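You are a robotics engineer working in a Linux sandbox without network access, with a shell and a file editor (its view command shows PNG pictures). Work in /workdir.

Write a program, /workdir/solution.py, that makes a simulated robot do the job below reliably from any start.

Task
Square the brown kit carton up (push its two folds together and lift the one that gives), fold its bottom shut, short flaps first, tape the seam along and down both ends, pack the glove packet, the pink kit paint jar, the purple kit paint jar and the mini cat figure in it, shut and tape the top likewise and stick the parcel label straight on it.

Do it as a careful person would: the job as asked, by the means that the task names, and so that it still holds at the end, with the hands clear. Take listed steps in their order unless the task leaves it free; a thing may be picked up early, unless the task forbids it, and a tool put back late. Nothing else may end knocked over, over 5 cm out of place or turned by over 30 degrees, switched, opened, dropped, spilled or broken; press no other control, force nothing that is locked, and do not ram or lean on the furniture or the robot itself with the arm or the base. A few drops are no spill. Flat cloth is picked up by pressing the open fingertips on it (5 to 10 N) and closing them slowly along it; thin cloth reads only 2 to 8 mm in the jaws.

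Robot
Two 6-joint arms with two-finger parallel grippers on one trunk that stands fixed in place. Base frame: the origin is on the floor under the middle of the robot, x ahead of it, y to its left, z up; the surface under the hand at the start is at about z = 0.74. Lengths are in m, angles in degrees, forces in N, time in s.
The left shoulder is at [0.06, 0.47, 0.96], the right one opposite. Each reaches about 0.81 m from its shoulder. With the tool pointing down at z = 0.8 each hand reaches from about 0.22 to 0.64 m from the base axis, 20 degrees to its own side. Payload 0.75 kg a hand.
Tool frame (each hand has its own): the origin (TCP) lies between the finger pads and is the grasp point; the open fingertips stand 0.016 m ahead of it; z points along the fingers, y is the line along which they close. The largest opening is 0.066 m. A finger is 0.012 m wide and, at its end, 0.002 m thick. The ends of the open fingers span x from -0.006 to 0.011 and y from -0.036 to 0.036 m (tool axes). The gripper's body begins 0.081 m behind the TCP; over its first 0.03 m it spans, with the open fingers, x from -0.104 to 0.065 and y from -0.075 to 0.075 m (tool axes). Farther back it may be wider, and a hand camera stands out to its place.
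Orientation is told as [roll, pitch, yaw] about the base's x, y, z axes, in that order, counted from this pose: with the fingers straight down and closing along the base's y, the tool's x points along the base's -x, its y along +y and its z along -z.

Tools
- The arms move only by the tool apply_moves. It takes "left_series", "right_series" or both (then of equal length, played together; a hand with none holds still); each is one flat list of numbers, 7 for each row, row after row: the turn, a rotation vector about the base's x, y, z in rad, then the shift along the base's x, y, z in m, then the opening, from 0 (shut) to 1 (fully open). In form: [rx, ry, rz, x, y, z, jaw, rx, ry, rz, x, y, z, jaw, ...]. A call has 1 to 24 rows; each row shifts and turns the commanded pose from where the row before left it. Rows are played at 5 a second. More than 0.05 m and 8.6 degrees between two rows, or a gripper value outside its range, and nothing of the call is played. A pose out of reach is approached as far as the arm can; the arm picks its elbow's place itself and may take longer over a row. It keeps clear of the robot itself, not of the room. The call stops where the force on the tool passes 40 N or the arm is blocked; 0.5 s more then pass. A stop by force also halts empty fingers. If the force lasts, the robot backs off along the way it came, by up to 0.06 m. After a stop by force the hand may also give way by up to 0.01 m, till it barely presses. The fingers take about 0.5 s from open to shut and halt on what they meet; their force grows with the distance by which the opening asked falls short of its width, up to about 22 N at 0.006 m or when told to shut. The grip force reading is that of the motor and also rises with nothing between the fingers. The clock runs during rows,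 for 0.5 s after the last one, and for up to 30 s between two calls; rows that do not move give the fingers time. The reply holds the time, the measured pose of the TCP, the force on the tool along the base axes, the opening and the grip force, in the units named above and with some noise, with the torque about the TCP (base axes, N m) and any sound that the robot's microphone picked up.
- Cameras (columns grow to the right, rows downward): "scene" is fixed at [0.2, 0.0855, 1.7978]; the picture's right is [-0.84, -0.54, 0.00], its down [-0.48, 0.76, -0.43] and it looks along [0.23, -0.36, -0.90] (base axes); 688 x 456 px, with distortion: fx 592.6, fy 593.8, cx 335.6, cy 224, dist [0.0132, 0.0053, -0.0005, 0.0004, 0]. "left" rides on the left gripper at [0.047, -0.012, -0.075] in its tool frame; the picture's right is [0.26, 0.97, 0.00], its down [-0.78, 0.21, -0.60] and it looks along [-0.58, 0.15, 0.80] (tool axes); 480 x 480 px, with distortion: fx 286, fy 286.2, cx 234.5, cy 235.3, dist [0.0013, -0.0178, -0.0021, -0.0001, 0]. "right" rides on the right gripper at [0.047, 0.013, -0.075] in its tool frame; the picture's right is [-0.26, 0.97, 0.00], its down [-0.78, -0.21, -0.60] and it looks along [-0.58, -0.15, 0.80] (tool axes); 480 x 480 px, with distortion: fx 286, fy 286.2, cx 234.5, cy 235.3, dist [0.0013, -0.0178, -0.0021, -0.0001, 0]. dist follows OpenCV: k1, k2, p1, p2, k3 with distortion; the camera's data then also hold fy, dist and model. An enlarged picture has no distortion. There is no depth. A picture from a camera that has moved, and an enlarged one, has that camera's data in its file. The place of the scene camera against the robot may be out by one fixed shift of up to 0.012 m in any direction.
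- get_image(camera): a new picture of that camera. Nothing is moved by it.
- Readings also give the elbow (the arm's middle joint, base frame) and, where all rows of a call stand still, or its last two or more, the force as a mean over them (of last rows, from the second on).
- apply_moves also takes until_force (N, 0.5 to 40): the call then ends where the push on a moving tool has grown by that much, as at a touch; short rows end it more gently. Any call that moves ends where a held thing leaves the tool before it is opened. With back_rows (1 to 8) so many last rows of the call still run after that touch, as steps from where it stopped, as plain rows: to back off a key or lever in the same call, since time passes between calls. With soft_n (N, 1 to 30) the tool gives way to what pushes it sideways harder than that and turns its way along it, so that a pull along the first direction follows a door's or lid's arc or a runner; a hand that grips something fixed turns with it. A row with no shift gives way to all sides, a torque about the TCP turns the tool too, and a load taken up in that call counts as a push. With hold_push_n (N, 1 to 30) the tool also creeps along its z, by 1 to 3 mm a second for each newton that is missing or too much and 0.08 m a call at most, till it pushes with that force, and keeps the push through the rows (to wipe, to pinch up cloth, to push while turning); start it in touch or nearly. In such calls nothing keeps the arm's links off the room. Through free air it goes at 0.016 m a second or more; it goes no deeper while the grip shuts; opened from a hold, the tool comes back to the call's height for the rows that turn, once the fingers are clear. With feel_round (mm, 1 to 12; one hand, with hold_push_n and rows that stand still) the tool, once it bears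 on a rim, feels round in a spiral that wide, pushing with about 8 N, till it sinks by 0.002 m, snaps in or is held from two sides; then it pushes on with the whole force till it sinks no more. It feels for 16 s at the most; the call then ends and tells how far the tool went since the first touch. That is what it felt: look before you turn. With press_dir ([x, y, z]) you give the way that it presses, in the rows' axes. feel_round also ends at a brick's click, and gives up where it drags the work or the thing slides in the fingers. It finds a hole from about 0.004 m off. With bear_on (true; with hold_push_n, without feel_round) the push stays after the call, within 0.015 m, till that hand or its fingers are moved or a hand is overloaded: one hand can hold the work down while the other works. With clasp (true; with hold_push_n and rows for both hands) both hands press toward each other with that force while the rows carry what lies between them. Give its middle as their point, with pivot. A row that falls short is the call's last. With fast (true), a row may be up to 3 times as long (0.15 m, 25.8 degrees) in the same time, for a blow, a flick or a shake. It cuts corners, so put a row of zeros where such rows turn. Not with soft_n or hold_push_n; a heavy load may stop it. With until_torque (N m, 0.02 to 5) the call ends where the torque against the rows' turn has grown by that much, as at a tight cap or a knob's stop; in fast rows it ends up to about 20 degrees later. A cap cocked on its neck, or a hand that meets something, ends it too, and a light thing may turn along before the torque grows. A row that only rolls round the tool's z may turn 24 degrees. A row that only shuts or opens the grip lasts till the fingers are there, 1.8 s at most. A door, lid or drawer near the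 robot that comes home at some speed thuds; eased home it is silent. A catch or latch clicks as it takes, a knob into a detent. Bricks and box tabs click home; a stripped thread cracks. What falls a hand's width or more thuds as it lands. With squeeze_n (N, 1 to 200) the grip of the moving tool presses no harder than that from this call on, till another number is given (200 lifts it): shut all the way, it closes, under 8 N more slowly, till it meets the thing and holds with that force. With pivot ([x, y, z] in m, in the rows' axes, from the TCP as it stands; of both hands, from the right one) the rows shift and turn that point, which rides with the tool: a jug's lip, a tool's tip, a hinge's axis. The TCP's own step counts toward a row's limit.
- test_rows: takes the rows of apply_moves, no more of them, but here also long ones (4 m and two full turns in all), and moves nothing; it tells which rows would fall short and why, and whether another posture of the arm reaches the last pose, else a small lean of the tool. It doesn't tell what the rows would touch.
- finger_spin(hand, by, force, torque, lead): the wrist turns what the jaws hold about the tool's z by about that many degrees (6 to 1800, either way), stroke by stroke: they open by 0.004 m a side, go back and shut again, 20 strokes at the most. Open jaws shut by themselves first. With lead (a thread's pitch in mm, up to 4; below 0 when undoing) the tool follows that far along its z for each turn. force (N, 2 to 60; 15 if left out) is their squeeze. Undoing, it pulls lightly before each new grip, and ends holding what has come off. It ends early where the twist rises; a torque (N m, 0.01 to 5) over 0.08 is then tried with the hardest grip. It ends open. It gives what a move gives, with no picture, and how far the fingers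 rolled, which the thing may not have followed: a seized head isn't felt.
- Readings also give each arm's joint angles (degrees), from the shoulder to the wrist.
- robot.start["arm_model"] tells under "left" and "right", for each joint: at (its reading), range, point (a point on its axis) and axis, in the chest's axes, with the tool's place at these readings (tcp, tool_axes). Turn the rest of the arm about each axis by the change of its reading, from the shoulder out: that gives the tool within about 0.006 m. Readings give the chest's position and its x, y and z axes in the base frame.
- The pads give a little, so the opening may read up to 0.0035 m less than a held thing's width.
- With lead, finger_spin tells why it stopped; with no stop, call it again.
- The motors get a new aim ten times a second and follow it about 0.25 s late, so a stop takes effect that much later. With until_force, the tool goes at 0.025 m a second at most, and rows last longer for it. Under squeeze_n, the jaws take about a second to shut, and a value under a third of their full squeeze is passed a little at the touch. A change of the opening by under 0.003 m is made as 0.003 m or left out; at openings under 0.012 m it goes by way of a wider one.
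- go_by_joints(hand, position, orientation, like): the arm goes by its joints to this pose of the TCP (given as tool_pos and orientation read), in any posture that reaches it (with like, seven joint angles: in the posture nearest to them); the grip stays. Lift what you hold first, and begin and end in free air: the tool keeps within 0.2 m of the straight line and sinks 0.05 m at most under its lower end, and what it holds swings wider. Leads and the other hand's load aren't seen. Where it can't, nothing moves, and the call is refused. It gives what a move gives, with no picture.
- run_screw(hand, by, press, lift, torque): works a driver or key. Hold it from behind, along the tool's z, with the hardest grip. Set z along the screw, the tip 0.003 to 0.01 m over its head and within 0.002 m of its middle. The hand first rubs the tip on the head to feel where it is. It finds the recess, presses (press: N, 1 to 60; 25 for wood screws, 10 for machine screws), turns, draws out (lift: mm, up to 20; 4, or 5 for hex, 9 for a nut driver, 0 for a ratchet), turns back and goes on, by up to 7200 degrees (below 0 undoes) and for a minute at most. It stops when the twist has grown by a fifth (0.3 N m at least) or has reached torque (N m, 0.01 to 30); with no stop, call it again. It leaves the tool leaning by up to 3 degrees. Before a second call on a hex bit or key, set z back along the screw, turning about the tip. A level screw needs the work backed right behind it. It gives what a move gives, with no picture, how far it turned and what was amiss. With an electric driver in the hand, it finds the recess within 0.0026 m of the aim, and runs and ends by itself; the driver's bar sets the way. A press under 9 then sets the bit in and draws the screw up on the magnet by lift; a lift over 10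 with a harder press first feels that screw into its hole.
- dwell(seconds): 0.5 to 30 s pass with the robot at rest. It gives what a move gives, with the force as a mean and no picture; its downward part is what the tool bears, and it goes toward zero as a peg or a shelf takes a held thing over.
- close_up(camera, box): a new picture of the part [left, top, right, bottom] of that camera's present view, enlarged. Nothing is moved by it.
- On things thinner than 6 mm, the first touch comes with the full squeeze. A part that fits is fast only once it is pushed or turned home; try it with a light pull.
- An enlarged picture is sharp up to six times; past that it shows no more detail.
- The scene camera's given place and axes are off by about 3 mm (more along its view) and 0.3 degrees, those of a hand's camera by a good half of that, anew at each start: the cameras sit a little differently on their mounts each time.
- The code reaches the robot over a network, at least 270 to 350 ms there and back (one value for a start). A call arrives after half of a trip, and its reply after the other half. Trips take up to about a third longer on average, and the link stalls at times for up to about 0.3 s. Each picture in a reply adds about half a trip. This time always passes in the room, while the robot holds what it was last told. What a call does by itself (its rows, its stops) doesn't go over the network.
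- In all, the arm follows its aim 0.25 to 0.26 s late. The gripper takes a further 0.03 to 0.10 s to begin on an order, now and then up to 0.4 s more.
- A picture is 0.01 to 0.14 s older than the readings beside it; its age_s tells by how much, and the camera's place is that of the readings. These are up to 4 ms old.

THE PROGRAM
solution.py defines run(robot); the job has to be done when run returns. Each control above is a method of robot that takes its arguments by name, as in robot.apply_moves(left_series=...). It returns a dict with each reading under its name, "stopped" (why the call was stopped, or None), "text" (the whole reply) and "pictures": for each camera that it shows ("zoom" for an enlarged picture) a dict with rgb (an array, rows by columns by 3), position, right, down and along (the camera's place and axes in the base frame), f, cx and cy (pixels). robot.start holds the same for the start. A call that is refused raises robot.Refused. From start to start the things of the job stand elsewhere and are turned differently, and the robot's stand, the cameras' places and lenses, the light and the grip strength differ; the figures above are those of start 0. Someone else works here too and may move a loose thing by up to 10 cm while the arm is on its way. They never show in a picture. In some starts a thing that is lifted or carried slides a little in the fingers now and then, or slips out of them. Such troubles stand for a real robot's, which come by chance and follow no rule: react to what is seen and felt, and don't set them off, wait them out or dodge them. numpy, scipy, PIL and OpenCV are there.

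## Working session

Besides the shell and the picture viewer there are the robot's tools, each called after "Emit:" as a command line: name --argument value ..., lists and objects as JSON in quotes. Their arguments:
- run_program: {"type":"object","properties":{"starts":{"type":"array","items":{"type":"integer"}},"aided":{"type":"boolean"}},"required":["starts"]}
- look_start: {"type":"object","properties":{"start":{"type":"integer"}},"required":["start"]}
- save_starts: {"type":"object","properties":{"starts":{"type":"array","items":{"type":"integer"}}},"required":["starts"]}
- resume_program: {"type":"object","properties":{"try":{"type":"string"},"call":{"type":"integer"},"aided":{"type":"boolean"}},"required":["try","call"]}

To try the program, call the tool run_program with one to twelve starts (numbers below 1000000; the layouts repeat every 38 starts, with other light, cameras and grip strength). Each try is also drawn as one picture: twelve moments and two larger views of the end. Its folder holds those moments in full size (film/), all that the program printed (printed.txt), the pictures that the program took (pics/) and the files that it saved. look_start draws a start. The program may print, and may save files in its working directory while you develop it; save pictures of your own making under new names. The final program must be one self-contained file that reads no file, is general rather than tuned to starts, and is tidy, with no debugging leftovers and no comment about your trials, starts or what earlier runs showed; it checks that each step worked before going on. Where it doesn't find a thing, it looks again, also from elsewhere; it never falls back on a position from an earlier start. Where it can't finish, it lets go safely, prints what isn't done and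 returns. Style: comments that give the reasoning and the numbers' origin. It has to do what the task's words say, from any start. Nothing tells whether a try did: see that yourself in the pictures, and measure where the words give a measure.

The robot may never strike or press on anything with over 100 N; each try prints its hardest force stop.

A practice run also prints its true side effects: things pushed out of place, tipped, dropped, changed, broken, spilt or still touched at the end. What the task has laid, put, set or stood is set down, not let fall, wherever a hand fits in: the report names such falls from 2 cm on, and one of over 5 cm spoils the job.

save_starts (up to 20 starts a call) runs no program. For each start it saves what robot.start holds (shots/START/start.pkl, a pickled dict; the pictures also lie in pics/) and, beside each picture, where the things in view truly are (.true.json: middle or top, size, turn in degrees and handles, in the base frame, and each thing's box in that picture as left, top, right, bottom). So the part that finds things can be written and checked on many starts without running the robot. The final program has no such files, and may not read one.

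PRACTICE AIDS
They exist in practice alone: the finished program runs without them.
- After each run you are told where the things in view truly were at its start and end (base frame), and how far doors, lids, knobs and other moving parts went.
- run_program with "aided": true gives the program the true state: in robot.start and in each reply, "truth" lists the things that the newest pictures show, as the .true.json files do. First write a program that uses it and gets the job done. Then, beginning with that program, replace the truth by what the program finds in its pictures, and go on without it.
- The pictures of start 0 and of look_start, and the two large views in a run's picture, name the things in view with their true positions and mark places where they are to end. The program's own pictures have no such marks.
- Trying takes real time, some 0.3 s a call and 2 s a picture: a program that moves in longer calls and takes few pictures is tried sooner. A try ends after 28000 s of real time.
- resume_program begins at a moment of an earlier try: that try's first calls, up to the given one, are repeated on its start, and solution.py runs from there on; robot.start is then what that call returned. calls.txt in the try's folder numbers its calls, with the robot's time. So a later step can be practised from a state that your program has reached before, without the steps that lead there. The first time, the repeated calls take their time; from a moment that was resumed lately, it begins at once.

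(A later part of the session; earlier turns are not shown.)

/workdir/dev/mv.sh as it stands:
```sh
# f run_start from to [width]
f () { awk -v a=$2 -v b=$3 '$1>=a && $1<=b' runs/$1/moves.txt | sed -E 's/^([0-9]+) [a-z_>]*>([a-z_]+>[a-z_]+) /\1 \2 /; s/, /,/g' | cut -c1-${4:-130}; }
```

```bash
cd /workdir; cat runs/122_start30/log.txt | tail -30 | cut -c1-240; ls runs/122_start30 | tail -30; . dev/mv.sh; f 122_start30 1030 1120 | cut -c1-200
```

```text
598 swivel [361,-136] h-172.4 sk2.6 n92 f97 l90 r90 n~101
617 flip [382,-136] h-172.8 sk-2.6 n0 f-0 l-1 r1 moved[10,0],-0
638 fill [380,-134] h-174.1 sk-2.6 n0 f-0 l-59 r-59
655 place_box [314,-34] h90.6 sk-2.6 n-0 f1 l-59 r-58
745 in box [('glove', [-46, -13, -85], 90, 0), ('kit p', [10, -49, -76], 68, 0), ('kit p', [9, 48, -76], -16, 0), ('mini ', [5, 3, -63], -2, 1)]
761 place_box [359,-113] h124.2 sk-2.6 n-1 f1 l-59 r-58
812 shut_top [362,-115] h126.0 sk-2.6 n93 f90 l-58 r-58
862 seal [364,-113] h126.3 sk-2.6 n93 f90 l46 r50
874 sight 0.48 droop 3.0 true 5.5
926 tape  F -52 snap-38,-38,-24,-3 S -99,-81,-63,-46,-28,-10,15,32,49,66,83,100 | lat,rot [-14, -1] [-7, 3]
937 tape_end [363,-113] h126.5 sk-2.6 n93 f90 l90 r90
952 place_box [365,-111] h22.9 sk-2.6 n90 f93 l90 r90 moved[5,4],-4
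968 place_box [363,-112] h118.8 sk-2.6 n90 f93 l90 r90 moved[3,3],-4
982 sight 0.74 droop 5.0 true 4.2
1032 tape  F -52 snap-31,-31,-24,-3 S -99,-90,-72,-54,-37,-19,-10,15,32,58,75,92 | lat,rot [-6, -1] [5, 5]
1034 !!  row 7 (right ): the held thing left the tool seal>tape_end>insist>return_gun>travel
1035 RETRY Trying again, as the tape gun has slipped out of the fingers. step>return_gun>check_gun
1041 tape_end [365,-117] h118.7 sk-2.6 n90 f93 l90 r90
1051 AGAIN tape gun [458, -745, 769] ?
1051 RETRY Trying again, as the right hand cannot reach [ 0.46 -0.83  0.83]. <lambda>>take_gun>travel>travel
1052 move_gun [365,-117] h118.7 sk-2.6 n90 f93 l90 r90
1052 RETRY Trying again, as the right hand cannot reach [ 0.46 -0.83  0.83]. <lambda>>take_gun>travel>travel
1053 move_gun [365,-117] h118.7 sk-2.6 n90 f93 l90 r90
1053 RETRY Trying again, as the right hand cannot reach [ 0.46 -0.83  0.83]. <lambda>>take_gun>travel>travel
1054 move_gun [365,-117] h118.7 sk-2.6 n90 f93 l90 r90
1067 label seen 0.70 [15, -38, 76] 4.2 true ([-10, -32, 75], -2, 34) (-1, 20) box [0, 1, -2]
1072 label seen 0.72 [19, -33, 76] 0.2 true ([-9, -23, 74], -6, 35) (-1, 20) box [0, 1, -2]
1085 stick_lab [365,-117] h118.8 sk-2.6 n90 f93 l90 r90
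1085 label seen 0.88 [1, -23, 3] -6.7 true ([-1, -23, 0], -7, 0) (-1, 20) box [-1, 1, -2]
TROUBLE stick_label Trouble('the label is not seen to lie straight on the carton') stick_label>stick_label>check_label 
shot_0680.pkl
shot_0700.pkl
shot_0724.pkl
shot_0745.pkl
shot_0761.pkl
shot_0812.pkl
shot_0862.pkl
shot_0864.pkl
shot_0874.pkl
shot_0937.pkl
shot_0952.pkl
shot_0968.pkl
shot_0971.pkl
shot_0982.pkl
shot_1041.pkl
shot_1042.pkl
shot_1044.pkl
shot_1046.pkl
shot_1048.pkl
shot_1050.pkl
shot_1052.pkl
shot_1053.pkl
shot_1054.pkl
shot_1057.pkl
shot_1065.pkl
shot_1067.pkl
shot_1072.pkl
shot_1085.pkl
shot_1086.pkl
solution.py
1030 tape_seam>roll L[0,2,-1]w32.0 R[2,-4,6]w21.8 [365,-117,844] h118.7 sk-2.6 n94? f93 l90 r90
1031 tape_seam>roll L[0,2,-1]w32.0 R[2,-4,5]w21.8 [365,-117,844] h118.7 sk-2.6 n94? f93 l90 r90
1032 tape>shift L[0,2,-1]w32.0 R[-1,-3,-4]w21.8 [365,-117,844] h118.7 sk-2.6 n94? f93 l90 r90
1037 let_go>back_off L[2,-2,-4]w32.0 R[-5,-1,1]w40.0 none
1058 take_label L[1,-1,2]w25.0 R[0,-1,-1]w66.0 [365,-116,844] h118.7 sk-2.6 n90 f93 l90 r90
1060 take_label>descend L[0,0,0]w25.0 R[0,-1,-1]w66.0 [365,-116,844] h118.7 sk-2.6 n90 f93 l90 r90
1062 take_label L[-1,0,-3]w0.0 R[-1,-1,0]w66.0 [365,-116,844] h118.7 sk-2.6 n90 f93 l90 r90
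1063 take_label L[-1,0,-3]w0.0 R[-1,-1,0]w66.0 [365,-116,844] h118.7 sk-2.6 n90 f93 l90 r90
1073 stick_label L[-2,-1,5]w0.0 R[0,-1,0]w66.0 [365,-116,844] h118.7 sk-2.6 n90 f93 l90 r90
1076 stick_label L[0,-2,5]w0.0 R[1,2,5]w0.0 [366,-118,844] h118.7 sk-2.5 n90 f93 l90 r90
1078 stick_label L[-1,-1,0]w12.0 R[1,2,5]w0.0 [366,-117,844] h118.8 sk-2.6 n90 f93 l90 r90
1079 stick_label L[1,-3,1]w12.0 R[1,3,5]w0.0 [366,-117,844] h118.8 sk-2.6 n90 f93 l90 r90
1081 stick_label L[1,0,2]w12.0 R[0,-1,-1]w0.0 [366,-117,844] h118.8 sk-2.6 n90 f93 l90 r90
```

```bash
cd /workdir; cat src/i_tape.py; cat dev/data.py
```

```text
# ---------------------------------------------------------------- taping
# The gun's frame lies in the middle of its roll: x points to its head, and z is up as it lies
# on the table. Its measures are from close-ups. The fingers lean by 45 degrees, so that a
# longer part of their pads bears on the handle and the gun doesn't droop. The hand's camera is
# toward the roll: that way the wrist can turn the gun from one end of the carton to the other.

ROLLER, ROLLER_RADIUS, HANDLE = vec(0.105, -0.06, 0), 0.012, 0.022
GUN_HOLD = tool((-0.083, -0.0245, -0.01), X - Z, -Y)
GUN_POINTS = np.vstack([ring + z * Z for z in (-0.029, 0, 0.029) for ring in (0.054 * RING, ROLLER + 0.012 * RING[::3])]
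                       + [np.linspace((-0.06, y, z), (-0.187, y, z), 10) for y in (-0.035, -0.012) for z in (-0.015, 0.015)]
                       + [np.linspace((0.04, -0.01, z), (0.094, -0.033, z), 5) for z in (-0.029, 0.029)])
# The faces that the tape runs over: where the roller's axle is at the end's upper edge or the
# seam's middle, the way along the face, and its outward normal.
END = -(LENGTH / 2 + BOARD + ROLLER_RADIUS) * X, Z, -X
SEAM = (BOARD + ROLLER_RADIUS) * Z, X, Z
# The loose tape between the roll and the roller, 48 mm wide, and the table on either side of it.
LOOSE_TAPE = [('orange', weight, np.vstack([np.linspace((0.07, -0.003, z), (0.11, -0.048, z), 15) for z in np.r_[zs, -zs]]))
              for weight, zs in ((1, np.arange(0.001, 0.024, 0.002)), (-1, np.arange(0.025, 0.04, 0.002)))]
UPRIGHT_GUN = 80  # at this slope the fingers are right over the roller


class Taper(Packer):
    gun_home = None  # where the gun has to go back to, while it is away from there

    def within_wrist(self, place):
        """The wrist has its stop where the gun points straight away from the shoulder. Such a gun
        is gripped a few degrees askew, and the jaws turn it to the pose that is given back."""
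        def reached(place):
            track = [self.right.joints_for(shifted(place @ GUN_HOLD, rise * Z), 0.005) for rise in (0.08, -0.005)]
            return all(q is not None and abs(q[3]) < 172 for q in track) and abs(track[0][3] - track[1][3]) < 90

        places = [turned(place, Z, turn, at(place, GUN_HOLD[:3, 3])) for turn in sorted(range(-12, 13), key=abs)]
        return next(filter(reached, places), place)

    def tip_gun(self):
        """A gun that stands on edge is pushed at the top of its roll, till it tips onto its plate."""
        place = self.places[GUN]
        top, out = place[:3, 3] + 0.034 * Z, place[:3, 2]
        if out[2] < -0.5:
            raise Trouble('the tape gun has fallen upside down')
        outward = unit((top - SHOULDER['right']) * vec(1, 1, 0))

        def path(lean, turn):
            return [fingers(top + off * out + rise * Z, outward * sin(lean) - Z * cos(lean), rot(Z, turn) @ out)
                    for off, rise in ((0.055, 0.08), (0.055, 0), (-0.035, 0), (-0.035, 0.06))]

        above, *push = path(*self.best('right', path, product((0, 15, 30), (0, 180, 90, 270)), self.around([GUN])))
        self.travel('right', above, self.around(), 0)
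        self.settle('right')
        self.move({'right': push}, speed=0.05)
        self.places[GUN] = standing(*(top - 0.08 * out)[:2], TABLE + LOOKS[GUN][0], heading(place[:3, 0]))
        self.find_again(GUN)

    def take_gun(self):
        if GUN not in self.places:  # it has slipped out of the fingers
            self.places[GUN] = self.gun_lost
            self.find_again(GUN)
        for _ in range(7):
            if toppled(self.places[GUN]):
                self.tip_gun()
                continue
            self.travel('right', shifted(self.within_wrist(self.places[GUN]) @ GUN_HOLD, 0.07 * Z), self.around([GUN]), 0.05)
            self.settle('right')
            if self.check_place('right', GUN) is None:
                continue
            place = self.within_wrist(self.places[GUN])
            T = place @ GUN_HOLD
            q = self.right.joints_for(T, 0.005)
            if q is None or abs(q[3] - self.right.aim[3]) > 90:  # the wrist has to go round the other way
                continue
            self.move({'right': shifted(T, 0.05 * Z)})
            self.settle('right')
            if self.descend('right', T):
                self.grip('right', 0.028, rest=1)
                self.grip('right', 0, rest=3, squeeze_n=200)
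                if self.shift('right', 0.08 * Z) and abs(self.right.width - HANDLE) < 0.004:
                    del self.places[GUN]
                    self.hold = turned(GUN_HOLD, Y, -3)
                    self.gun_home = place if self.gun_home is None else self.gun_home
                    self.right.load = at(inv(GUN_HOLD), GUN_POINTS)
                    return
                if self.right.width > 0.015:
                    self.move({'right': T}, speed=0.05)
            self.grip('right', 0.05, rest=2)
            self.move({'right': shifted(T, 0.08 * Z)})
        raise Trouble('the tape gun cannot be picked up')

    def sight_gun(self):
        """The gun droops in the jaws by 1 to 6 degrees as it is lifted, and each degree takes its
        roller 3 mm aside. Held at the far end, it mostly shows that to the scene camera."""
        view = self.look_down(at(self.right.tcp @ inv(self.hold), ROLLER), 0.12)
        holds = [turned(GUN_HOLD, Y, droop) for droop in np.arange(-20, 10, 0.25)]
        scores = [likeness([view], LOOSE_TAPE, self.right.tcp @ inv(hold))[0] for hold in holds]
        if max(scores) > 0.5:
            self.hold = holds[np.argmax(scores)]
            self.right.load = at(inv(self.hold), GUN_POINTS)
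        return max(scores)

    def check_gun(self):
        if self.right.width < 0.015:
            self.right.load = np.zeros((0, 3))
            place = self.right.tcp @ inv(self.hold)
            self.gun_lost = standing(*place[:2, 3], self.gun_home[2, 3], heading(place[:3, 0]))
            raise Trouble('the tape gun has slipped out of the fingers')

    def return_gun(self):
        T = self.gun_home @ self.hold
        self.travel('right', shifted(T, 0.07 * Z), self.around())
        self.check_gun()
        self.settle('right')
        self.move({'right': shifted(T, 0.012 * Z)}, speed=0.05)
        self.lower(['right'], 3, 0.012)
        self.grip('right', 0.05, rest=2)
        self.right.load = np.zeros((0, 3))
        self.places[GUN], self.gun_home = self.gun_home, None
        self.shift('right', 0.07 * Z)

    def move_gun(self, place):
        self.gun_home = self.within_wrist(place)
        self.insist(lambda: (self.take_gun(), self.return_gun()), lambda: self.gun_home is None, 'the tape gun cannot be moved')

    def withdraw(self):
        if len(self.right.load) and self.gun_home is not None:
            self.move({'right': shifted(self.right.tcp, 0.06 * Z)}, speed=0.06)
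            self.let_go('left')
            self.go_home('left')
            self.return_gun()
        super().withdraw()

    def hold_seam(self):
        """Presses both long flaps shut near their near end, with one finger on each."""
        box, axes = self.box, self.box.frame[:3, :3]

        def tips(angle):
            return box.on_flap('left', angle, 0.058, -0.06), box.on_flap('right', angle, 0.058, 0.06)

        def place(lean, sign, angle, rise=0.0):
            return fingers(np.mean(tips(angle), 0) + rise * Z, -axes @ (Z + X * tan(lean)), sign * axes @ Y)

        way = self.best('left', lambda *way: [place(*way, 50, 0.03), place(*way, 90)],
                        product((30, 40, 46), (1, -1)), self.around(SIDES), 0.05)
        self.travel('left', place(*way, 50, 0.03), self.around(), 0.064)
        self.settle('left')
        for angle, rise in ((53, 0), (65, 0), (78, 0), (90, 0), (90, -0.015)):
            self.move({'left': place(*way, angle, rise)}, speed=0.05, jaws={'left': norm(np.subtract(*tips(angle))) - 0.002})
        box.flaps.update(left=90, right=90)

    def gun_on(self, face, along, slope, off=0.0):
        """The tool's pose with the roller that far along a face and off it; slope is the angle by
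        which the handle rises from the direction of the near end."""
        origin, way, out = face
        handle = X * cos(slope) + Z * sin(slope)
        R = np.column_stack([-handle, np.cross(handle, Y), Y])
        return self.box.frame @ pose(origin + way * along + out * off - R @ ROLLER, R) @ self.hold

    def roll(self, face, along, slope, off):
        """Goes there, makes up for the lag along the face and gives the sounds that were heard."""
        T = self.gun_on(face, along, slope, off)
        # Pressed down, the gun leans aside by a third as much, unseen by the motors.
        T = shifted(T, self.box.frame[:3, 1] * (self.aside + (face is SEAM) * min(off, 0) / 3))
        self.move({'right': shifted(T, self.extra)}, speed=0.06)
        self.check_gun()
        self.short = at(T @ inv(self.hold), ROLLER) - at(self.right.tcp @ inv(self.hold), ROLLER)
        out = self.box.frame[:3, :3] @ face[2]
        self.extra = self.extra + 0.6 * (self.short - out * (out @ self.short) * (off < 0.01))
        self.extra *= min(1, 0.015 / max(norm(self.extra), 1e-9))
        sounds, self.heard = self.heard, []
        return sounds

    def tape_up(self, slope):
        """Tapes up the end, which takes three rips, and round its edge. The gun yields downward
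        under the push, by about as much as it is pressed, so the stroke may have to go on high.
        The tape only takes within 14 mm of the middle, so further tries lie to either side."""
        for press, self.aside in ((0.018, -0.002), (0.022, -0.011), (0.022, 0.007), (0.027, -0.006)):
            rips = 0
            self.roll(END, -0.052, slope, 0.015)
            for along in np.arange(-0.052, press + 0.01, 0.007):
                for sound in self.roll(END, along, slope, -press):
                    rips = rips + 1 if sound == 'rip' else 0
                if rips >= 3:
                    self.roll(END, along + 0.02, slope, -press)
                    self.roll(END, along + 0.048, slope, -0.008)
                    return
            self.roll(END, 0.045, slope, 0.02)
        raise Trouble('the tape does not stick to the end of the carton')

    def tape_seam(self, start, end):
        """Rolls along with the hand held 10 mm off its aim, which is 5 to 15 N. Where the tape snaps
        or stays silent, it goes back and presses harder; such a patch has a snap of its own."""
        for patch, bearing in enumerate((0.01, 0.012, 0.014)):
            good, press = start, bearing - 0.002
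            for along in np.r_[start, np.linspace(start, end, int((end - start) / 0.009) + 2)]:
                sounds = self.roll(SEAM, along, UPRIGHT_GUN, -press)
                press = np.clip(press + 0.7 * (bearing + self.short[2]), bearing - 0.005, bearing + 0.006)
                if along > good + 0.04 or 'snap' in sounds and not (patch and along < start + 0.01):
                    break
                good = along if sounds else good
            else:
                return
            start = max(good - 0.035, -0.108)
            self.shift('right', 0.028 * Z)
            self.roll(SEAM, start, UPRIGHT_GUN, 0.012)
        raise Trouble('the tape does not stick to the seam')

    def tape(self):
        """Lays one strip up the far end and along the seam. Its way is checked by ear: it rips once
        for each 2 cm that stick, and snaps where it starts anew after a gap."""
        def room(slope):
            path = [self.gun_on(END, along, slope) for along in (0.02, -0.055)]
            return self.rate('right', [path], self.things(), self.right.width, [self.homes['left']], 0.012)[0]

        # The flatter the gun points at the wall, the less the push turns it in the jaws.
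        slope, self.extra = max((142, 135, 128, 121), key=room), np.zeros(3)
        self.travel('right', self.gun_on(END, -0.052, slope, 0.025), self.around())
        self.check_gun()
        self.settle('right')
        self.sight_gun()
        self.hold_seam()
        self.heard = []
        self.tape_up(slope)
        self.roll(SEAM, -0.1, 110, 0.025)
        self.roll(SEAM, -0.099, UPRIGHT_GUN, 0.012)
        self.tape_seam(-0.099, -0.01)
        # The tape and the roller now hold the flaps, and the left hand can give up the seam.
        self.back_off('left', by=0.05)
        self.go_home('left')
        self.tape_seam(-0.01, 0.1)
        self.shift('right', 0.045 * Z)  # the blade cuts the tape as the gun leaves

    def seam_taped(self):
        """A seam that has sprung open fits the picture better with its flaps ajar, by 0.35 or more; a shut
        one by 0.17 at the most. On the tape the board looks lighter or redder than beside it."""
        def band(*ys):
            points = [[(x, sign * y, BOARD) for x in np.linspace(-0.1, 0.08, 90)] for y in ys for sign in (1, -1)]
            colours, seen = self.overview.look_up(self.overview.colours, at(self.box.frame, np.array(points)))
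            return (colours @ (1, 2, 0)).reshape(4, 9, 10).mean((0, 2)), seen.reshape(4, 9, 10).min((0, 2)) > 0.5

        sight, ajar = self.sight(self.overview), copy(self.box)
        ajar.flaps = dict(ajar.flaps, left=53, right=53)
        ajar = sight.fit([ajar], {})
        if sight.score(ajar) > sight.score(self.box) + 0.26:
            self.box = ajar
        (on, seen), (beside, seen_too) = band(0.013, 0.017), band(0.032, 0.036)
        return min(self.box.flaps[name] for name in LONG) > 75 and ((on - beside)[seen & seen_too] < 0.03).sum() <= 1


import glob,json,os,time
def shots(run): return [pickle.load(open(f,'rb')) for f in sorted(glob.glob(f'/workdir/runs/{run}/shot_*.pkl'))]
def mont(ims,cols,w,out='/workdir/v/a.png'):
    ims=[cv2.resize(np.clip(i,0,255).astype(np.uint8),(w,int(i.shape[0]*w/i.shape[1])),interpolation=cv2.INTER_AREA) for i in ims]
    ims=[np.dstack([i]*3) if i.ndim==2 else i for i in ims]
    rows=[ims[k:k+cols] for k in range(0,len(ims),cols)]; o=[]
    for r in rows:
        R_=np.zeros((max(i.shape[0] for i in r),cols*w,3),np.uint8)
        for k,i in enumerate(r): R_[:i.shape[0],k*w:(k+1)*w]=i
        o.append(R_)
    cv2.imwrite(out,np.vstack(o)[...,::-1])
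def load(run):
    """Eyes with the views of a survey run, the truth, the shots"""
    start=int(run.split('start')[1]); st=pickle.load(open(f'/workdir/shots/{start}/start.pkl','rb')) if start<38 else None
    class R: pass
    R.start=st; b=Eyes(R); S=shots(run); T={}
    for s in S:
        for t in s['truth'] or []: T[t['name']+(str(t['centre']) if 'jar' in t['name'] else '')]=t
    def view(s):
        for h in HANDS: b.arms[h].q=s['q'][h]; b.arms[h].width=s['w'][h]
        v=b.view(s['pic'],s['cam'] if s['cam'] in HANDS else None); v.tag=s['tag']; return v
    return b,view,S,T
RUNS=[os.path.basename(d) for d in sorted(glob.glob('/workdir/runs/079_*'),key=lambda d:int(d.split('start')[1]))]
def calibrated(run):
    b,view,S,T=load(run); c=pickle.load(open(f'/workdir/runs/{run}/cal.pkl','rb'))
    for h in HANDS: b.arms[h].__dict__.update(c['arms'][h])
    b.__dict__.update(c['own']); F={}
    for k,t in T.items():
        if 'centre' in t and 'yaw' in t: F[k]=c['gauge']@pose(t['centre'],rot(Z,t['yaw']))
    return b,[view(s) for s in S],F
def rect(v,K,z,half,n=160,im=None):
    a=np.linspace(-half,half,n); x,y=np.meshgrid(a,-a); P_=at(K,np.stack([x,y,0*x+z],-1)); c,w=v.look_up(v.rgb if im is None else im,P_)
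    return c*(0.4+0.6*(w[...,None] if c.ndim==3 else w)),w.mean()
def reload_shot(f):
    """A Bot as it was at a shot, the shot's view, and the truth"""
    s=pickle.load(open(f,'rb')); b=object.__new__(Bot); b.__dict__.update(thaw(s['state'])); b.left,b.right=b.arms['left'],b.arms['right']
    pic=dict(s['pic'],rgb=cv2.imdecode(s['pic']['rgb'],1)); b.now={}
    for t in s['truth'] or []: b.now[t['name']+('2' if t['name'] in b.now else '')]=t
    b.tag=s['tag']; return b,b.view(pic,s['cam'] if s['cam'] in HANDS else None)
def dots(v,P_,c=(0,255,0),im=None,r=1):
    im=np.clip(v.rgb,0,255).astype(np.uint8).copy() if im is None else im
    for p in v.pixels(P_).reshape(-1,2): cv2.circle(im,tuple(int(x) for x in np.clip(np.round(p),-9,9999)),r,c,-1)
    return im
```

```bash
cd /workdir; for r in runs/12[0-2]_* runs/11[7-9]_*; do grep -h "label seen" $r/log.txt 2>/dev/null | sed "s|^[0-9]* label seen|$(basename $r)|"; done | cut -c1-140
```

```text
121_start14 0.72 [-10, -29, 76] -1.3 true ([-10, -31, 73], -2, 35) (1, -20) box [-2, -2, -2]
121_start14 0.82 [-3, -28, 3] -0.8 true ([-2, -33, 0], -1, 0) (1, -20) box [-2, -3, -2]
121_start15 0.74 [-18, -25, 76] -6.3 true ([-13, -26, 74], -6, 34) (-1, -20) box [1, 0, -2]
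121_start15 0.74 [-17, -35, 76] 0.2 true ([-12, -35, 71], 1, 36) (-1, -20) box [1, 0, -2]
121_start15 0.68 [-4, -36, 3] 0.4 true ([-3, -35, 0], 1, 0) (-1, -20) box [1, -1, -2]
121_start34 0.66 [-1, -35, 76] 0.4 true ([-8, -33, 77], -1, 34) (1, -20) box [-1, -1, -2]
121_start34 0.74 [-9, -30, 76] -1.5 true ([-6, -30, 75], -2, 35) (1, -20) box [-1, -1, -2]
121_start34 0.74 [-9, -32, 76] 0.0 true ([-6, -32, 75], 0, 35) (1, -20) box [-1, -1, -2]
121_start34 0.82 [4, -31, 3] -0.4 true ([3, -32, 0], 0, 0) (1, -20) box [-1, 0, -2]
121_start35 0.78 [-10, -27, 76] -2.1 true ([-8, -27, 72], -2, 35) (1, -20) box [1, 1, -2]
121_start35 0.77 [-11, -30, 76] -0.6 true ([-8, -29, 76], -1, 34) (1, -20) box [1, 1, -2]
121_start35 0.84 [-1, -35, 3] 0.6 true ([-1, -36, 0], 1, 0) (1, -20) box [0, 0, -2]
121_start37 0.71 [-12, -26, 76] -6.7 true ([-9, -27, 73], -7, 35) (1, -20) box [1, 0, -2]
121_start37 0.60 [-1, -36, 76] 1.5 true ([-9, -33, 74], -1, 35) (1, -20) box [1, 0, -2]
121_start37 0.70 [-10, -29, 76] -1.8 true ([-8, -29, 72], -2, 35) (1, -20) box [1, 0, -2]
121_start37 0.82 [-1, -32, 3] -0.2 true ([0, -34, 0], 0, 0) (1, -20) box [0, 0, -2]
121_start55 0.63 [-7, -27, 76] -3.2 true ([-11, -25, 74], -3, 35) (-1, -40) box [1, 1, -2]
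121_start55 0.62 [-8, -33, 76] 0.4 true ([-13, -32, 77], 0, 34) (-1, -40) box [1, 1, -2]
121_start55 0.71 [-1, -36, 3] -0.8 true ([-2, -36, 0], 0, 0) (-1, -40) box [0, 0, -2]
121_start6 0.83 [-15, -28, 76] 0.0 true ([-12, -28, 73], 0, 34) (1, 0) box [0, 0, -2]
121_start6 0.81 [-11, -33, 76] 0.4 true ([-8, -34, 72], 0, 34) (1, 0) box [0, 0, -2]
121_start6 0.81 [3, -33, 3] 0.2 true ([1, -33, 0], 0, 0) (1, 0) box [0, 0, -2]
121_start66 0.62 [0, -36, 76] -3.2 true ([-11, -34, 74], -4, 35) (1, 0) box [1, 0, -2]
121_start66 0.74 [-13, -28, 76] -0.4 true ([-10, -28, 76], -1, 34) (1, 0) box [1, 0, -2]
121_start66 0.74 [-11, -32, 76] 0.0 true ([-9, -33, 74], -1, 35) (1, 0) box [1, 0, -2]
121_start66 0.81 [2, -33, 3] -0.9 true ([3, -35, 0], -1, 0) (1, 0) box [0, -1, -2]
122_start114 0.75 [-12, -37, 76] -4.1 true ([-10, -36, 77], -5, 35) (1, 0) box [1, 0, -2]
122_start114 0.74 [-11, -31, 76] -0.8 true ([-9, -29, 77], -1, 35) (1, 0) box [1, 0, -2]
122_start114 0.84 [-3, -28, 3] -0.9 true ([-2, -29, 0], -1, 0) (1, 0) box [1, 0, -2]
122_start116 0.74 [-5, -34, 76] -5.6 true ([-9, -30, 73], -6, 35) (-1, -20) box [0, 2, -2]
122_start116 0.76 [-5, -33, 76] 0.0 true ([-9, -30, 75], 0, 35) (-1, -20) box [0, 2, -2]
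122_start116 0.86 [3, -35, 3] 0.2 true ([3, -33, 0], 1, 0) (-1, -20) box [1, 1, -2]
122_start119 0.79 [-14, -28, 76] -4.6 true ([-12, -28, 72], -5, 35) (1, 0) box [-1, 0, -2]
122_start119 0.69 [-2, -35, 76] 0.4 true ([-10, -34, 73], 0, 36) (1, 0) box [-1, 0, -2]
122_start119 0.66 [-1, -29, 3] -1.1 true ([-3, -29, 0], -1, 0) (1, 0) box [-1, 0, -2]
122_start123 0.57 [-8, -31, 76] -7.8 true ([-12, -26, 73], -6, 35) (-1, -20) box [-1, -1, -2]
122_start123 0.69 [-13, -29, 76] 2.2 true ([-12, -30, 72], 2, 35) (-1, -20) box [-1, -1, -2]
122_start123 0.61 [-5, -33, 76] 1.2 true ([-13, -31, 73], -1, 35) (-1, -20) box [-1, -1, -2]
122_start123 0.87 [-1, -28, 3] -2.1 true ([-3, -30, 0], -2, 0) (-1, -20) box [0, 0, -2]
122_start127 0.66 [-15, -29, 76] -5.0 true ([-13, -28, 75], -5, 35) (1, 0) box [0, 1, -2]
122_start127 0.56 [-3, -34, 76] 0.6 true ([-11, -32, 76], 0, 34) (1, 0) box [0, 1, -2]
122_start127 0.64 [-2, -33, 3] -0.4 true ([-2, -33, 0], -1, 0) (1, 0) box [0, 0, -2]
122_start136 0.76 [-13, -30, 76] -0.9 true ([-10, -31, 72], -2, 35) (-1, -20) box [0, -1, -2]
122_start136 0.64 [-3, -30, 3] -0.6 true ([-3, -31, 0], -1, 0) (-1, -20) box [-1, -1, -2]
122_start14 0.72 [-10, -26, 76] -1.5 true ([-10, -28, 71], -3, 35) (1, -20) box [-2, -1, -2]
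122_start14 0.70 [-11, -34, 76] -0.1 true ([-12, -34, 74], -1, 35) (1, -20) box [-2, -1, -2]
122_start14 0.82 [-1, -28, 3] 0.0 true ([-2, -32, 0], 0, 0) (1, -20) box [-2, -2, -2]
122_start142 0.77 [-7, -32, 76] -4.1 true ([-12, -34, 75], -5, 35) (1, 0) box [-1, 0, -2]
122_start142 0.88 [-13, -32, 76] -0.2 true ([-10, -33, 74], -1, 35) (1, 0) box [-1, 0, -2]
122_start142 0.91 [0, -36, 3] 0.2 true ([-2, -37, 0], 0, 0) (1, 0) box [0, -1, -2]
122_start147 0.54 [9, -32, 76] -4.1 true ([-14, -28, 75], -5, 35) (-1, 0) box [-1, -1, -2]
122_start147 0.65 [-5, -26, 76] 1.1 true ([-12, -27, 72], -1, 34) (-1, 0) box [-1, -1, -2]
122_start147 0.63 [-6, -33, 76] 0.2 true ([-13, -33, 75], -2, 35) (-1, 0) box [-1, -1, -2]
122_start147 0.66 [-2, -31, 3] -2.4 true ([-3, -33, 1], -2, 0) (-1, 0) box [0, -1, -2]
122_start150 0.83 [-12, -28, 76] -5.8 true ([-11, -29, 70], -6, 35) (1, 0) box [0, 0, -2]
122_start150 0.72 [-5, -33, 76] 0.4 true ([-12, -33, 70], 0, 35) (1, 0) box [0, 0, -2]
122_start150 0.80 [-4, -31, 3] -0.9 true ([-5, -31, 0], -1, 0) (1, 0) box [0, 0, -2]
122_start30 0.70 [15, -38, 76] 4.2 true ([-10, -32, 75], -2, 34) (-1, 20) box [0, 1, -2]
122_start30 0.72 [19, -33, 76] 0.2 true ([-9, -23, 74], -6, 35) (-1, 20) box [0, 1, -2]
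122_start30 0.88 [1, -23, 3] -6.7 true ([-1, -23, 0], -7, 0) (-1, 20) box [-1, 1, -2]
117_start0 0.68 [2, -27, 3]
117_start17 0.88 [-2, -27, 3]
117_start2 0.88 [3, -36, 3]
117_start23 0.60 [2, -19, 3]
117_start25 0.87 [-1, -30, 3]
117_start3 0.77 [0, -32, 3]
117_start36 0.66 [-3, -27, 3]
117_start4 0.74 [-1, -23, 3]
117_start7 0.70 [0, -36, 3]
117_start8 0.76 [0, -31, 3]
118_start11 0.72 [-12, -29, 76] -0.4 true ([-10, -29, 72], -1, 34) (-1, 0) box [-1, 0, -2]
118_start11 0.64 [-3, -36, 76] 2.4 true ([-11, -35, 72], -1, 34) (-1, 0) box [-1, 0, -2]
118_start11 0.86 [-2, -34, 3] -0.2 true ([-3, -36, 0], 0, 0) (-1, 0) box [-1, -1, -2]
118_start12 0.73 [-15, -29, 76] -5.0 true ([-12, -29, 72], -6, 34) (1, 0) box [0, -1, -2]
118_start12 0.72 [-16, -34, 76] 0.2 true ([-14, -34, 74], -1, 35) (1, 0) box [0, -1, -2]
118_start12 0.69 [-3, -30, 3] -0.6 true ([-3, -31, 0], -1, 0) (1, 0) box [1, -1, -2]
118_start13 0.64 [-12, -30, 76] 0.2 true ([-10, -30, 75], 0, 34) (1, 0) box [-1, 0, -2]
118_start13 0.61 [2, -37, 3] 0.4 true ([1, -36, 0], 0, 0) (1, 0) box [-1, -1, -2]
118_start18 0.80 [-12, -32, 76] 0.9 true ([-10, -32, 73], 0, 35) (1, 0) box [1, 0, -2]
118_start18 0.84 [-3, -36, 3] -0.2 true ([-2, -38, 0], -1, 0) (1, 0) box [1, -4, -2]
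118_start20 0.79 [-14, -29, 76] 0.0 true ([-12, -29, 73], -1, 35) (1, -20) box [1, 1, -2]
118_start20 0.85 [-6, -30, 3] -0.2 true ([-4, -31, 1], 0, 0) (1, -20) box [1, 0, -2]
118_start21 0.73 [-15, -28, 76] -0.2 true ([-12, -29, 75], 0, 34) (1, 0) box [-2, -1, -2]
118_start21 0.52 [-5, -35, 76] 1.1 true ([-10, -36, 71], 0, 35) (1, 0) box [-2, -1, -2]
118_start21 0.88 [1, -35, 3] 0.4 true ([-3, -36, 0], 0, 0) (1, 0) box [-2, -2, -2]
118_start24 0.65 [-6, -27, 76] -5.2 true ([-14, -25, 76], -6, 33) (-1, -20) box [1, 0, -2]
118_start24 0.79 [-15, -30, 76] -1.1 true ([-12, -30, 74], -1, 34) (-1, -20) box [1, 0, -2]
118_start24 0.81 [-5, -35, 3] 0.0 true ([-4, -36, 0], 0, 0) (-1, -20) box [1, -2, -2]
118_start29 0.63 [-2, -34, 76] 2.8 true ([-10, -34, 71], 0, 35) (1, 0) box [1, -1, -2]
118_start29 0.67 [0, -32, 3] 0.4 true ([0, -34, 0], 0, 0) (1, 0) box [1, -1, -2]
118_start9 0.70 [-1, -28, 76] -0.2 true ([-7, -27, 73], -2, 35) (-1, -20) box [1, 0, -2]
118_start9 0.70 [-2, -30, 76] -0.8 true ([-6, -29, 73], -2, 35) (-1, -20) box [1, 0, -2]
118_start9 0.73 [2, -30, 3] -1.3 true ([1, -31, 0], -1, 0) (-1, -20) box [0, 0, -2]
```

```bash
cd /workdir; cat src/e_eyes.py
```

```text
# ---------------------------------------------------------------- finding things

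PACKET, PINK, PURPLE, CAT = 'glove packet', 'pink jar', 'purple jar', 'cat figure'
FEEDER, EMPTY, GUN, LEAFLET = 'label feeder', 'empty feeder', 'tape gun', 'leaflet'
SIZES = {PACKET: (0.09, 0.048, 0.026), PINK: (0.048, 0.048, 0.05), PURPLE: (0.048, 0.048, 0.05), CAT: (0.048, 0.031, 0.077),
         FEEDER: (0.12, 0.145, 0.077), EMPTY: (0.12, 0.145, 0.077), GUN: (0.31, 0.13, 0.06), LEAFLET: (0.1, 0.43, 0.29)}
# Where these boxes lie in their things' frames, if not at the origin. The leaflet leans back.
MIDDLES = {FEEDER: pose((0, 0.014, -0.0375)), EMPTY: pose((0, 0.014, -0.0375)), GUN: pose((-0.035, -0.009, 0)),
           LEAFLET: pose((0.087, 0, 0.125), rot(Y, 15))}
JAR = [(1, ring(0, 0.0158, 0.025)), (-0.8, ring(0.0162, 0.022, 0.025))]
# For each thing: the height of its frame, the turns to try, and its pattern, measured in close-ups.
# The feeder's frame is that of the label, which juts out toward -y. The gun's is its roll's,
# and the leaflet's is in the middle of its foot.
LOOKS = {
    PINK: (0.025, [0], [('pink', *patch) for patch in JAR]),
    PURPLE: (0.025, [0], [('purple', *patch) for patch in JAR]),
    PACKET: (0.013, range(0, 360, 10), [('blue', 0.8, border(-0.045, 0.045, 0, 0.024, 0.013, -0.004, 0.002)),
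                                        ('blue', -0.6, border(-0.045, 0.045, -0.024, 0, 0.013, -0.004, 0.002)),
                                        ('light', 0.5, border(-0.045, 0.045, -0.024, 0, 0.013, -0.004, 0.002)),
                                        ('light', -0.5, border(-0.045, 0.045, -0.024, 0, 0.013, 0.004, 0.002))]),
    FEEDER: (0.075, range(0, 360, 6), [('light', 1, border(-0.038, 0.038, -0.057, 0.057, 0, -0.005, 0.0025)),
                                       ('light', -0.7, border(-0.038, 0.038, -0.057, 0.057, 0, 0.005, 0.0025)),
                                       ('light', -0.3, rectangle(-0.055, 0.055, 0.06, 0.08, 0, 0.005))]),
    EMPTY: (0.075, np.arange(-42, 43, 6), [('dark', weight, border(-0.06, 0.06, -0.0325, 0.0855, z, width))
                                           for weight, z, width in ((0.7, 0, -0.006), (0.3, -0.075, -0.006), (-0.5, 0, 0.006))]),
    GUN: (0.029, range(0, 360, 5), [('red', 0.4, ring(0.026, 0.037, 0.025, 0.003)), ('orange', 0.3, ring(0.039, 0.05, 0.025, 0.003)),
                                    ('red', 0.4, rectangle(-0.185, -0.07, -0.034, -0.015, 0)),
                                    ('red', -0.2, rectangle(-0.185, -0.07, -0.054, -0.036, 0)),
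                                    ('red', -0.2, rectangle(-0.185, -0.07, -0.013, 0.005, 0))]),
    LEAFLET: (0, range(-20, 21, 2), [('white', 1, rectangle(0.002, 0.014, -0.21, 0.21, 0.003, 0.006)),
                                     ('white', -1, rectangle(-0.014, -0.002, -0.21, 0.21, 0, 0.006))])}
# A gun that has fallen may stand on its roller, on its roll, or lie upside down: how it is then turned, and
# the height of its frame. Points inside its handle, its roll and its loose tape show from any side.
RING = np.array([[cos(a), sin(a), 0] for a in range(0, 360, 12)])
GUN_RESTS = [(rot(Y, -6.4) @ rot(X, 90), 0.059), (rot(Y, -19) @ rot(X, -90), 0.05), (rot(X, 180), 0.027)]
GUN_CORE = [('red', weight, np.vstack([(x, -0.0235, 0) + radius * RING[::3, ::-1] for x in np.linspace(-0.18, -0.07, 20)]))
            for weight, radius in ((0.5, 0.009), (-0.4, 0.025))] + [
    ('orange', 0.3, 0.046 * RING),
    ('orange', 0.3, np.vstack([np.linspace((0.07, -0.003, z), (0.11, -0.055, z), 20) for z in (-0.015, 0, 0.015)]))]
# The cat is as grey as the table and shows only by its shape, here in mm: head, body, muzzle,
# ears, arms and legs.
CAT_PARTS = np.array([[(0, 1.5, 17), (18, 14.7, 14.5)], [(0, 0.5, -9), (13.5, 12.5, 14)], [(0, -11.5, 14), (6, 5, 4)]]
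                     + [[(sign * x, 0.5, z), half] for sign in (-1, 1) for x, z, half in (
                         (11.5, 34, (5, 3, 7)), (16.5, -10.5, (6, 5, 10)), (8, -27.5, (5, 8, 10.5)))]) / 1000
CAT_RESTS = [np.eye(3), rot(X, -90)]  # on its feet or on its back; on its face it looks much the same
# The scores from which a match is believed, about midway between true and false ones.
SURE = {PINK: 0.5, PURPLE: 0.5, PACKET: 0.33, FEEDER: 0.4, EMPTY: 0.33, GUN: 0.33, CAT: 0.28, LEAFLET: 0.2}
# Each hand looks from these places (x, y, height) at these spots on the table, with its wrist
# rolled by so much. They differ in all the joints, so that each joint's error shows.
SURVEY = {'left': [((0.27, 0.27, 1.10), (0.42, 0.28), 0), ((0.36, 0.27, 1.09), (0.54, 0.14), 60),
                   ((0.45, 0.17, 1.04), (0.47, -0.12), 60), ((0.42, 0.07, 1.08), (0.52, -0.12), 120),
                   ((0.30, 0.03, 1.02), (0.42, -0.22), -120), ((0.26, 0.12, 1.08), (0.42, -0.04), 0)],
          'right': [((0.30, -0.52, 1.09), (0.47, -0.60), 0), ((0.44, -0.46, 1.06), (0.46, -0.62), 120),
                    ((0.47, -0.42, 1.05), (0.45, -0.20), 60), ((0.42, -0.14, 1.07), (0.52, 0.0), -120),
                    ((0.29, -0.12, 1.05), (0.45, -0.25), 120), ((0.27, -0.33, 1.10), (0.44, -0.22), 0)]}


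def box_points(size):
    x, y, z = np.asarray(size) / 2
    return solid((-z, -x, x, -y, y), (z, -x, x, -y, y), 0.012)


def standing(x, y, z, yaw):
    return pose((x, y, z), rot(Z, yaw))


def toppled(frame):
    return bool(frame[2, 2] < 0.5)


class Eyes(Body):
    def __init__(self, robot):
        super().__init__(robot)
        self.box = None
        self.places = {}  # the frames of the loose things on the table
        self.confirmed = self.front = self.left_edge = None
        self.overhead = View(robot.start['pictures']['scene'])
        self.overhead_fix = np.eye(4)
        self.mounts = {side: inv(arm.read_pose) @ camera_pose(robot.start['pictures'][side])
                       for side, arm in self.arms.items()}
        self.mount_fix = dict.fromkeys(HANDS, np.eye(4))
        self.homes = {side: self.choose_home(side) for side in HANDS}

    def choose_home(self, side):
        """Where the scene camera looks over an arm, that arm waits turned outward."""
        work = np.array(list(product(np.arange(0.26, 0.6, 0.05), np.arange(-0.28, 0.06, 0.05), (TABLE, 0.98))))
        sight = cKDTree(np.linspace(work, self.overhead.T[:3, 3], 50).reshape(-1, 3))

        def clear(T):
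            return min(sight.query(at(T, hand_points(side, OPENING)))[0].min(),
                       sight.query(link_points(side, ik(side, T)))[0].min() - LINK_RADIUS, 0.025)

        turns = (0, 25, 50, 75, 100) if side == 'left' else (0, -25, -50, -75)
        return max((turned(HOME[side], Z, turn, SHOULDER[side]) for turn in turns), key=clear)

    def things(self, without=()):
        return [(frame @ MIDDLES.get(name, np.eye(4)), SIZES[name]) for name, frame in self.places.items() if name not in without]

    def around(self, without=()):
        """The things on the table and the carton as boxes, less the named things and flaps."""
        return self.things(without) + (self.box.parts(without) if self.box else [])

    def aim_camera(self, side, eye, target, roll):
        """The tool's pose for a look at the target, which is kept above the fingers in the picture."""
        along = unit(np.subtract(target, eye))
        outward = unit((np.asarray(eye) - SHOULDER[side]) * vec(1, 1, 0))
        right = unit(np.cross(rot(along, roll) @ (outward + Z), along))
        axes = rot(right, -16) @ np.column_stack([right, np.cross(along, right), along])
        return pose(eye, axes) @ inv(self.mounts[side])

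    def view(self, picture, side=None):
        """A picture with its camera's corrected pose, and with the robot masked out."""
        view = View(picture)
        if side:
            q = ik(side, view.given @ inv(self.mounts[side]))
            view.side, view.q = side, self.arms[side].q if q is None else q
        self.place_camera(view)
        for arm in self.arms.values():
            if arm.side == side:
                for finger in finger_points(arm.width):
                    view.hide(at(arm.true_pose(view.q), finger), 8)
            else:
                view.hide_balls(at(arm.tcp, hand_points(arm.side, arm.width)[::3]), 0.016)
                view.hide_balls(np.vstack([link_points(arm.side, arm.q + arm.zero), SHOULDER[arm.side] - 0.06 * Z]), 0.055)
        view.balance()
        return view

    def place_camera(self, view):
        side = view.side
        view.T = (self.arms[side].true_pose(view.q) @ self.mounts[side] @ self.mount_fix[side] if side
                  else self.overhead_fix @ view.given)

    def look(self, camera):
        return self.view(self.call('get_image', camera=camera)['pictures'][camera], camera if camera in HANDS else None)

    def look_down(self, middle, radius):
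        """An enlarged part of the scene camera's picture."""
        half = self.overhead.K[0, 0] * radius / norm(middle - self.overhead.T[:3, 3]) * vec(1.3, 1)
        last = np.subtract(self.overhead.free.shape[::-1], 1)
        corners = np.clip(np.clip(self.overhead.pixels(middle), 0, last) + [-half, half], 0, last)
        return self.view(self.call('close_up', camera='scene', box=corners.astype(int).ravel().tolist())['pictures']['zoom'])

    def go_home(self, *sides):
        for side in sides:
            if norm(self.arms[side].goal - self.homes[side]) > 0.001:
                self.travel(side, self.homes[side], self.around())
            if self.arms[side].lost:
                self.jump(side, self.arms[side].aim)

    def look_round(self, side, stations):
        """Views from those of these stations that the hand has room for."""
        views = []
        for eye, target, roll in stations:
            T = self.aim_camera(side, eye, (*target, TABLE), roll)
            if self.rate(side, [[T]], self.around(), OPENING)[0] > 0.012:
                self.travel(side, T, self.around(), OPENING)
                views.append(self.look(side))
        self.go_home(side)
        return views

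    def look_everywhere(self):
        views = [self.look('scene'), self.look_down(vec(0.45, -0.23, TABLE), 0.25), self.look_down(vec(0.45, 0.17, 0.77), 0.22)]
        return views + [view for side in HANDS for view in self.look_round(side, SURVEY[side])]

    def find_edges(self, views):
        """The table's front and left edges: where the plan of it gets darker along its whole length."""
        light, points = plan(views, 'light', TABLE), grid(TABLE)
        xs, ys = points[:, 0, 0], points[0, :, 1]
        rise = np.median((np.roll(light, -1, 0) - np.roll(light, 1, 0))[:, (ys > -0.7) & (ys < 0.3)], 1)
        fall = np.median((np.roll(light, 1, 1) - np.roll(light, -1, 1))[(xs > 0.35) & (xs < 0.7)], 0)
        self.front = xs[np.argmax(rise * (xs > 0.16) * (xs < 0.33))]
        fall[-1] = 0.05  # where no edge shows, the table goes on beyond the plan
        self.left_edge = ys[np.argmax(fall * (ys > 0.3))]

    def match(self, name, views, near=vec(0.45, 0, 0), radius=1.0, decoys=(), fallen=(False,)):
        """The score and the frame of a thing's best match within that distance from a point;
        fallen tells whether it is sought as it should stand, toppled, or both."""
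        points = grid(TABLE + 0.03)
        away = lambda point: np.linalg.norm((points - point)[..., :2], axis=-1)
        x, y = points[..., 0], points[..., 1]
        allowed = (away(near) < radius) & (x > self.front + 0.02) & (y < self.left_edge - 0.015)
        allowed &= x > 0.58 if name == LEAFLET else x < 0.7
        for decoy in decoys:
            allowed &= away(decoy) > 0.03
        if name == CAT:
            return self.match_cat(views, near, radius, allowed, [CAT_RESTS[rest] for rest in fallen])
        height, yaws, pattern = LOOKS[name]
        if name == EMPTY:  # it looks alike from all four sides
            yaws = yaws + heading(self.places[name][:3, 0])
        matches, looks = [], [(np.eye(3), height, pattern)] + [(*rest, GUN_CORE) for rest in GUN_RESTS if name == GUN and any(fallen)]
        for R, height, pattern in looks:
            pattern = [(colour, weight, points @ R.T) for colour, weight, points in pattern]
            score = lambda T: likeness(views, pattern, T)[0]
            frame = refine(score, search(views, pattern, TABLE + height, yaws, allowed), 3 * (len(yaws) > 1))
            matches.append((score(frame), frame @ pose(R=R)))
        return max(matches, key=lambda match: match[0])

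    def match_cat(self, views, near, radius, allowed, rests):
        """Drawing the cat is slow, so it is only tried where something grey stands up from the table."""
        def vacant(points):
            return np.min([(np.abs(at(inv(T), points)) - np.divide(size, 2))[..., :2].max(-1) for T, size in self.around([CAT])], 0) > 0.008

        points, matches = grid(TABLE + 0.03), [(0, pose(near))]
        allowed = allowed & vacant(points)
        for R in rests:
            parts = np.stack([CAT_PARTS[:, 0] @ R.T, np.abs(CAT_PARTS[:, 1] @ R.T)], 1)
            half = np.abs(R[2]) @ SIZES[CAT] / 2
            relief = (np.prod([plan(views, 'relief', TABLE + k * half) for k in (0.8, 1.17, 1.55)], 0) ** (1 / 3) + 1e-6) * allowed
            peaks = np.argwhere((relief == ndimage.maximum_filter(relief, 9)) & allowed)
            spots = [(points[i, j], relief[i, j] / relief.max()) for i, j in peaks] if radius > 0.03 else [(near, 1)]
            for spot, share in sorted(spots, key=lambda spot: -spot[1])[:4]:
                score, frame = match_figure(views, parts, vec(*spot[:2], TABLE + half), range(0, 360, 15), 0.032 if toppled(R) else 0.02)
                matches.append((score * (1 + share) * (1 + vacant(frame[:3, 3])) / 4, frame @ pose(R=R)))
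        return max(matches, key=lambda match: match[0])

    def survey(self):
        """Finds everything, and with it the errors of the arms and cameras."""
        for side in HANDS + HANDS:  # one hand may be in the other's way at first
            if norm(self.arms[side].goal[:3, 3] - self.homes[side][:3, 3]) > 0.001:
                self.jump(side, ik(side, self.homes[side]))
        for _ in range(3):
            views = self.look_everywhere()
            # Only the scene camera is well placed as yet, so its wide picture counts four times.
            flat = search(views[:1] * 3 + views, FLAT, TABLE, range(-150, -29, 5), grid(0)[..., 0] < 0.66)
            if self.calibrate(views[1:], flat):
                break
        else:
            raise Trouble('the flat carton is not to be seen')
        self.place_camera(views[0])
        self.find_edges(views)
        for name in (LEAFLET, FEEDER, GUN, PINK, PURPLE, PACKET, CAT):
            score, self.places[name] = self.match(name, views)
            if score < SURE[name]:
                self.find_again(name)

    def look_closer(self, name, near):
        side = min(HANDS, key=lambda side: norm(near - SHOULDER[side]))
        back = unit((SHOULDER[side] - near) * vec(1, 1, 0))
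        far = max(0.07, norm(near - SHOULDER[side]) - 0.58)
        eyes = [(near + out * rot(Z, aside) @ back, aside) for out in (far, far + 0.09) for aside in (-45, 45)]
        views = [self.look_down(near, 0.15)] + self.look_round(side, [((*eye[:2], 1.05), near[:2], roll) for eye, roll in eyes])
        return self.match(name, views, near, 0.14 + 0.06 * (name == GUN), fallen=(False, True))

    def find_again(self, name):
        """Looks for a thing from several sides near its last place, and then all over the table."""
        self.go_home(*HANDS)
        matches, views = [self.look_closer(name, self.places[name][:3, 3])], []
        while matches[-1][0] < SURE[name] and len(matches) < 4:
            views = views or self.look_everywhere()
            guess = self.match(name, views, decoys=[frame[:3, 3] for _, frame in matches], fallen=(False, True))[1]
            matches.append(self.look_closer(name, guess[:3, 3]))
        score, self.places[name] = max(matches, key=lambda match: match[0] * (1.3 if match is matches[0] else 1))
        if score < 0.6 * SURE[name]:
            raise Trouble(f'the {name} is not to be seen')

    def check_place(self, side, name):
        """Looks at a thing from the hand just over it, or else from the scene camera. Gives the move
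        from its supposed place to its true one, or None if the way to it has to be planned anew."""
        old = self.places[name]
        view = self.look(side) if side else self.look_down(old[:3, 3], 0.17)
        # Someone may have moved it by 10 cm. One picture doesn't do to find the cat that far off.
        score, frame = max((self.match(name, [view], old[:3, 3], radius, fallen=[toppled(old)])
                            for radius in (0.02, 0.11)[:2 - (name == CAT)]), key=lambda match: match[0])
        if score >= SURE[name] * (1.25 if name == CAT else 1):  # a faint match of the cat may be 1 cm off
            self.places[name] = slid(old, (*(frame - old)[:2, 3], wrap(heading(frame[:3, 0]) - heading(old[:3, 0]), 180)))
        elif old is not self.confirmed:
            self.find_again(name)
            if norm((self.places[name] - old)[:2, 3]) < 0.01:  # it is there, but shows badly from above
                self.confirmed = self.places[name]
            return None
        return self.places[name] @ inv(old) if norm((self.places[name] - old)[:2, 3]) < 0.025 else None

    def calibrate(self, views, first):
        """Fits the errors of the arms and cameras, so that all views agree on the flat carton's
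        edges. The spreads are those that the robot's description gives, in degrees and mm."""
        arm_spread = [0.7, 0.4, 0.4, 2.5, 1.5, 2.5] + [3] * 3 + [0.15] * 3 + [1.5] * 3 + [0.2] * 3
        spread = vec(30, 30, 10, *[8] * 3, *[0.3] * 3, *arm_spread * 2)
        edges, self.box = flat_edges(), Tube(first)

        def adopt(p):
            self.box.frame = slid(first, p[:3] * (0.001, 0.001, 1))
            self.overhead_fix = nudge(p[3:9], self.overhead.given[:3, 3])
            for (side, arm), (zero, base, mount) in zip(self.arms.items(), p[9:].reshape(2, 3, 6)):
                arm.zero, arm.base, self.mount_fix[side] = zero, nudge(base, SHOULDER[side]), nudge(mount)
            for view in views:
                self.place_camera(view)

        def misses(p):
            adopt(p)
            points = at(self.box.frame, edges[:, 0])
            return [((view.pixels(points[found]) - pixels[found]) * normals[found]).sum(1)
                    for view, (found, pixels, normals) in zip(views, steps)]

        def costs(p):
            # Edges that were mistaken for others weigh little; neighbours share their errors.
            miss, scale = np.concatenate(misses(p)), reach / 5
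            return np.r_[np.sign(miss) * scale * np.sqrt(np.log1p((miss / scale) ** 2)) / 2, p / spread]

        p = np.zeros(len(spread))
        images = [tint(view, 'brown') * np.exp(np.minimum(view.colours[..., 0], 0)) for view in views]
        for reach in (40, 25, 12, 5, 3):
            adopt(p)
            steps = [find_steps(view, image, at(self.box.frame, edges), reach, 0.15) for view, image in zip(views, images)]
            p = least_squares(costs, p, x_scale=spread, max_nfev=6).x
        good = [(view.side, (np.abs(miss) < 1).sum()) for view, miss in zip(views, misses(p))]
        return all(sum(count for other, count in good if other == side) > 100 for side in HANDS)
```

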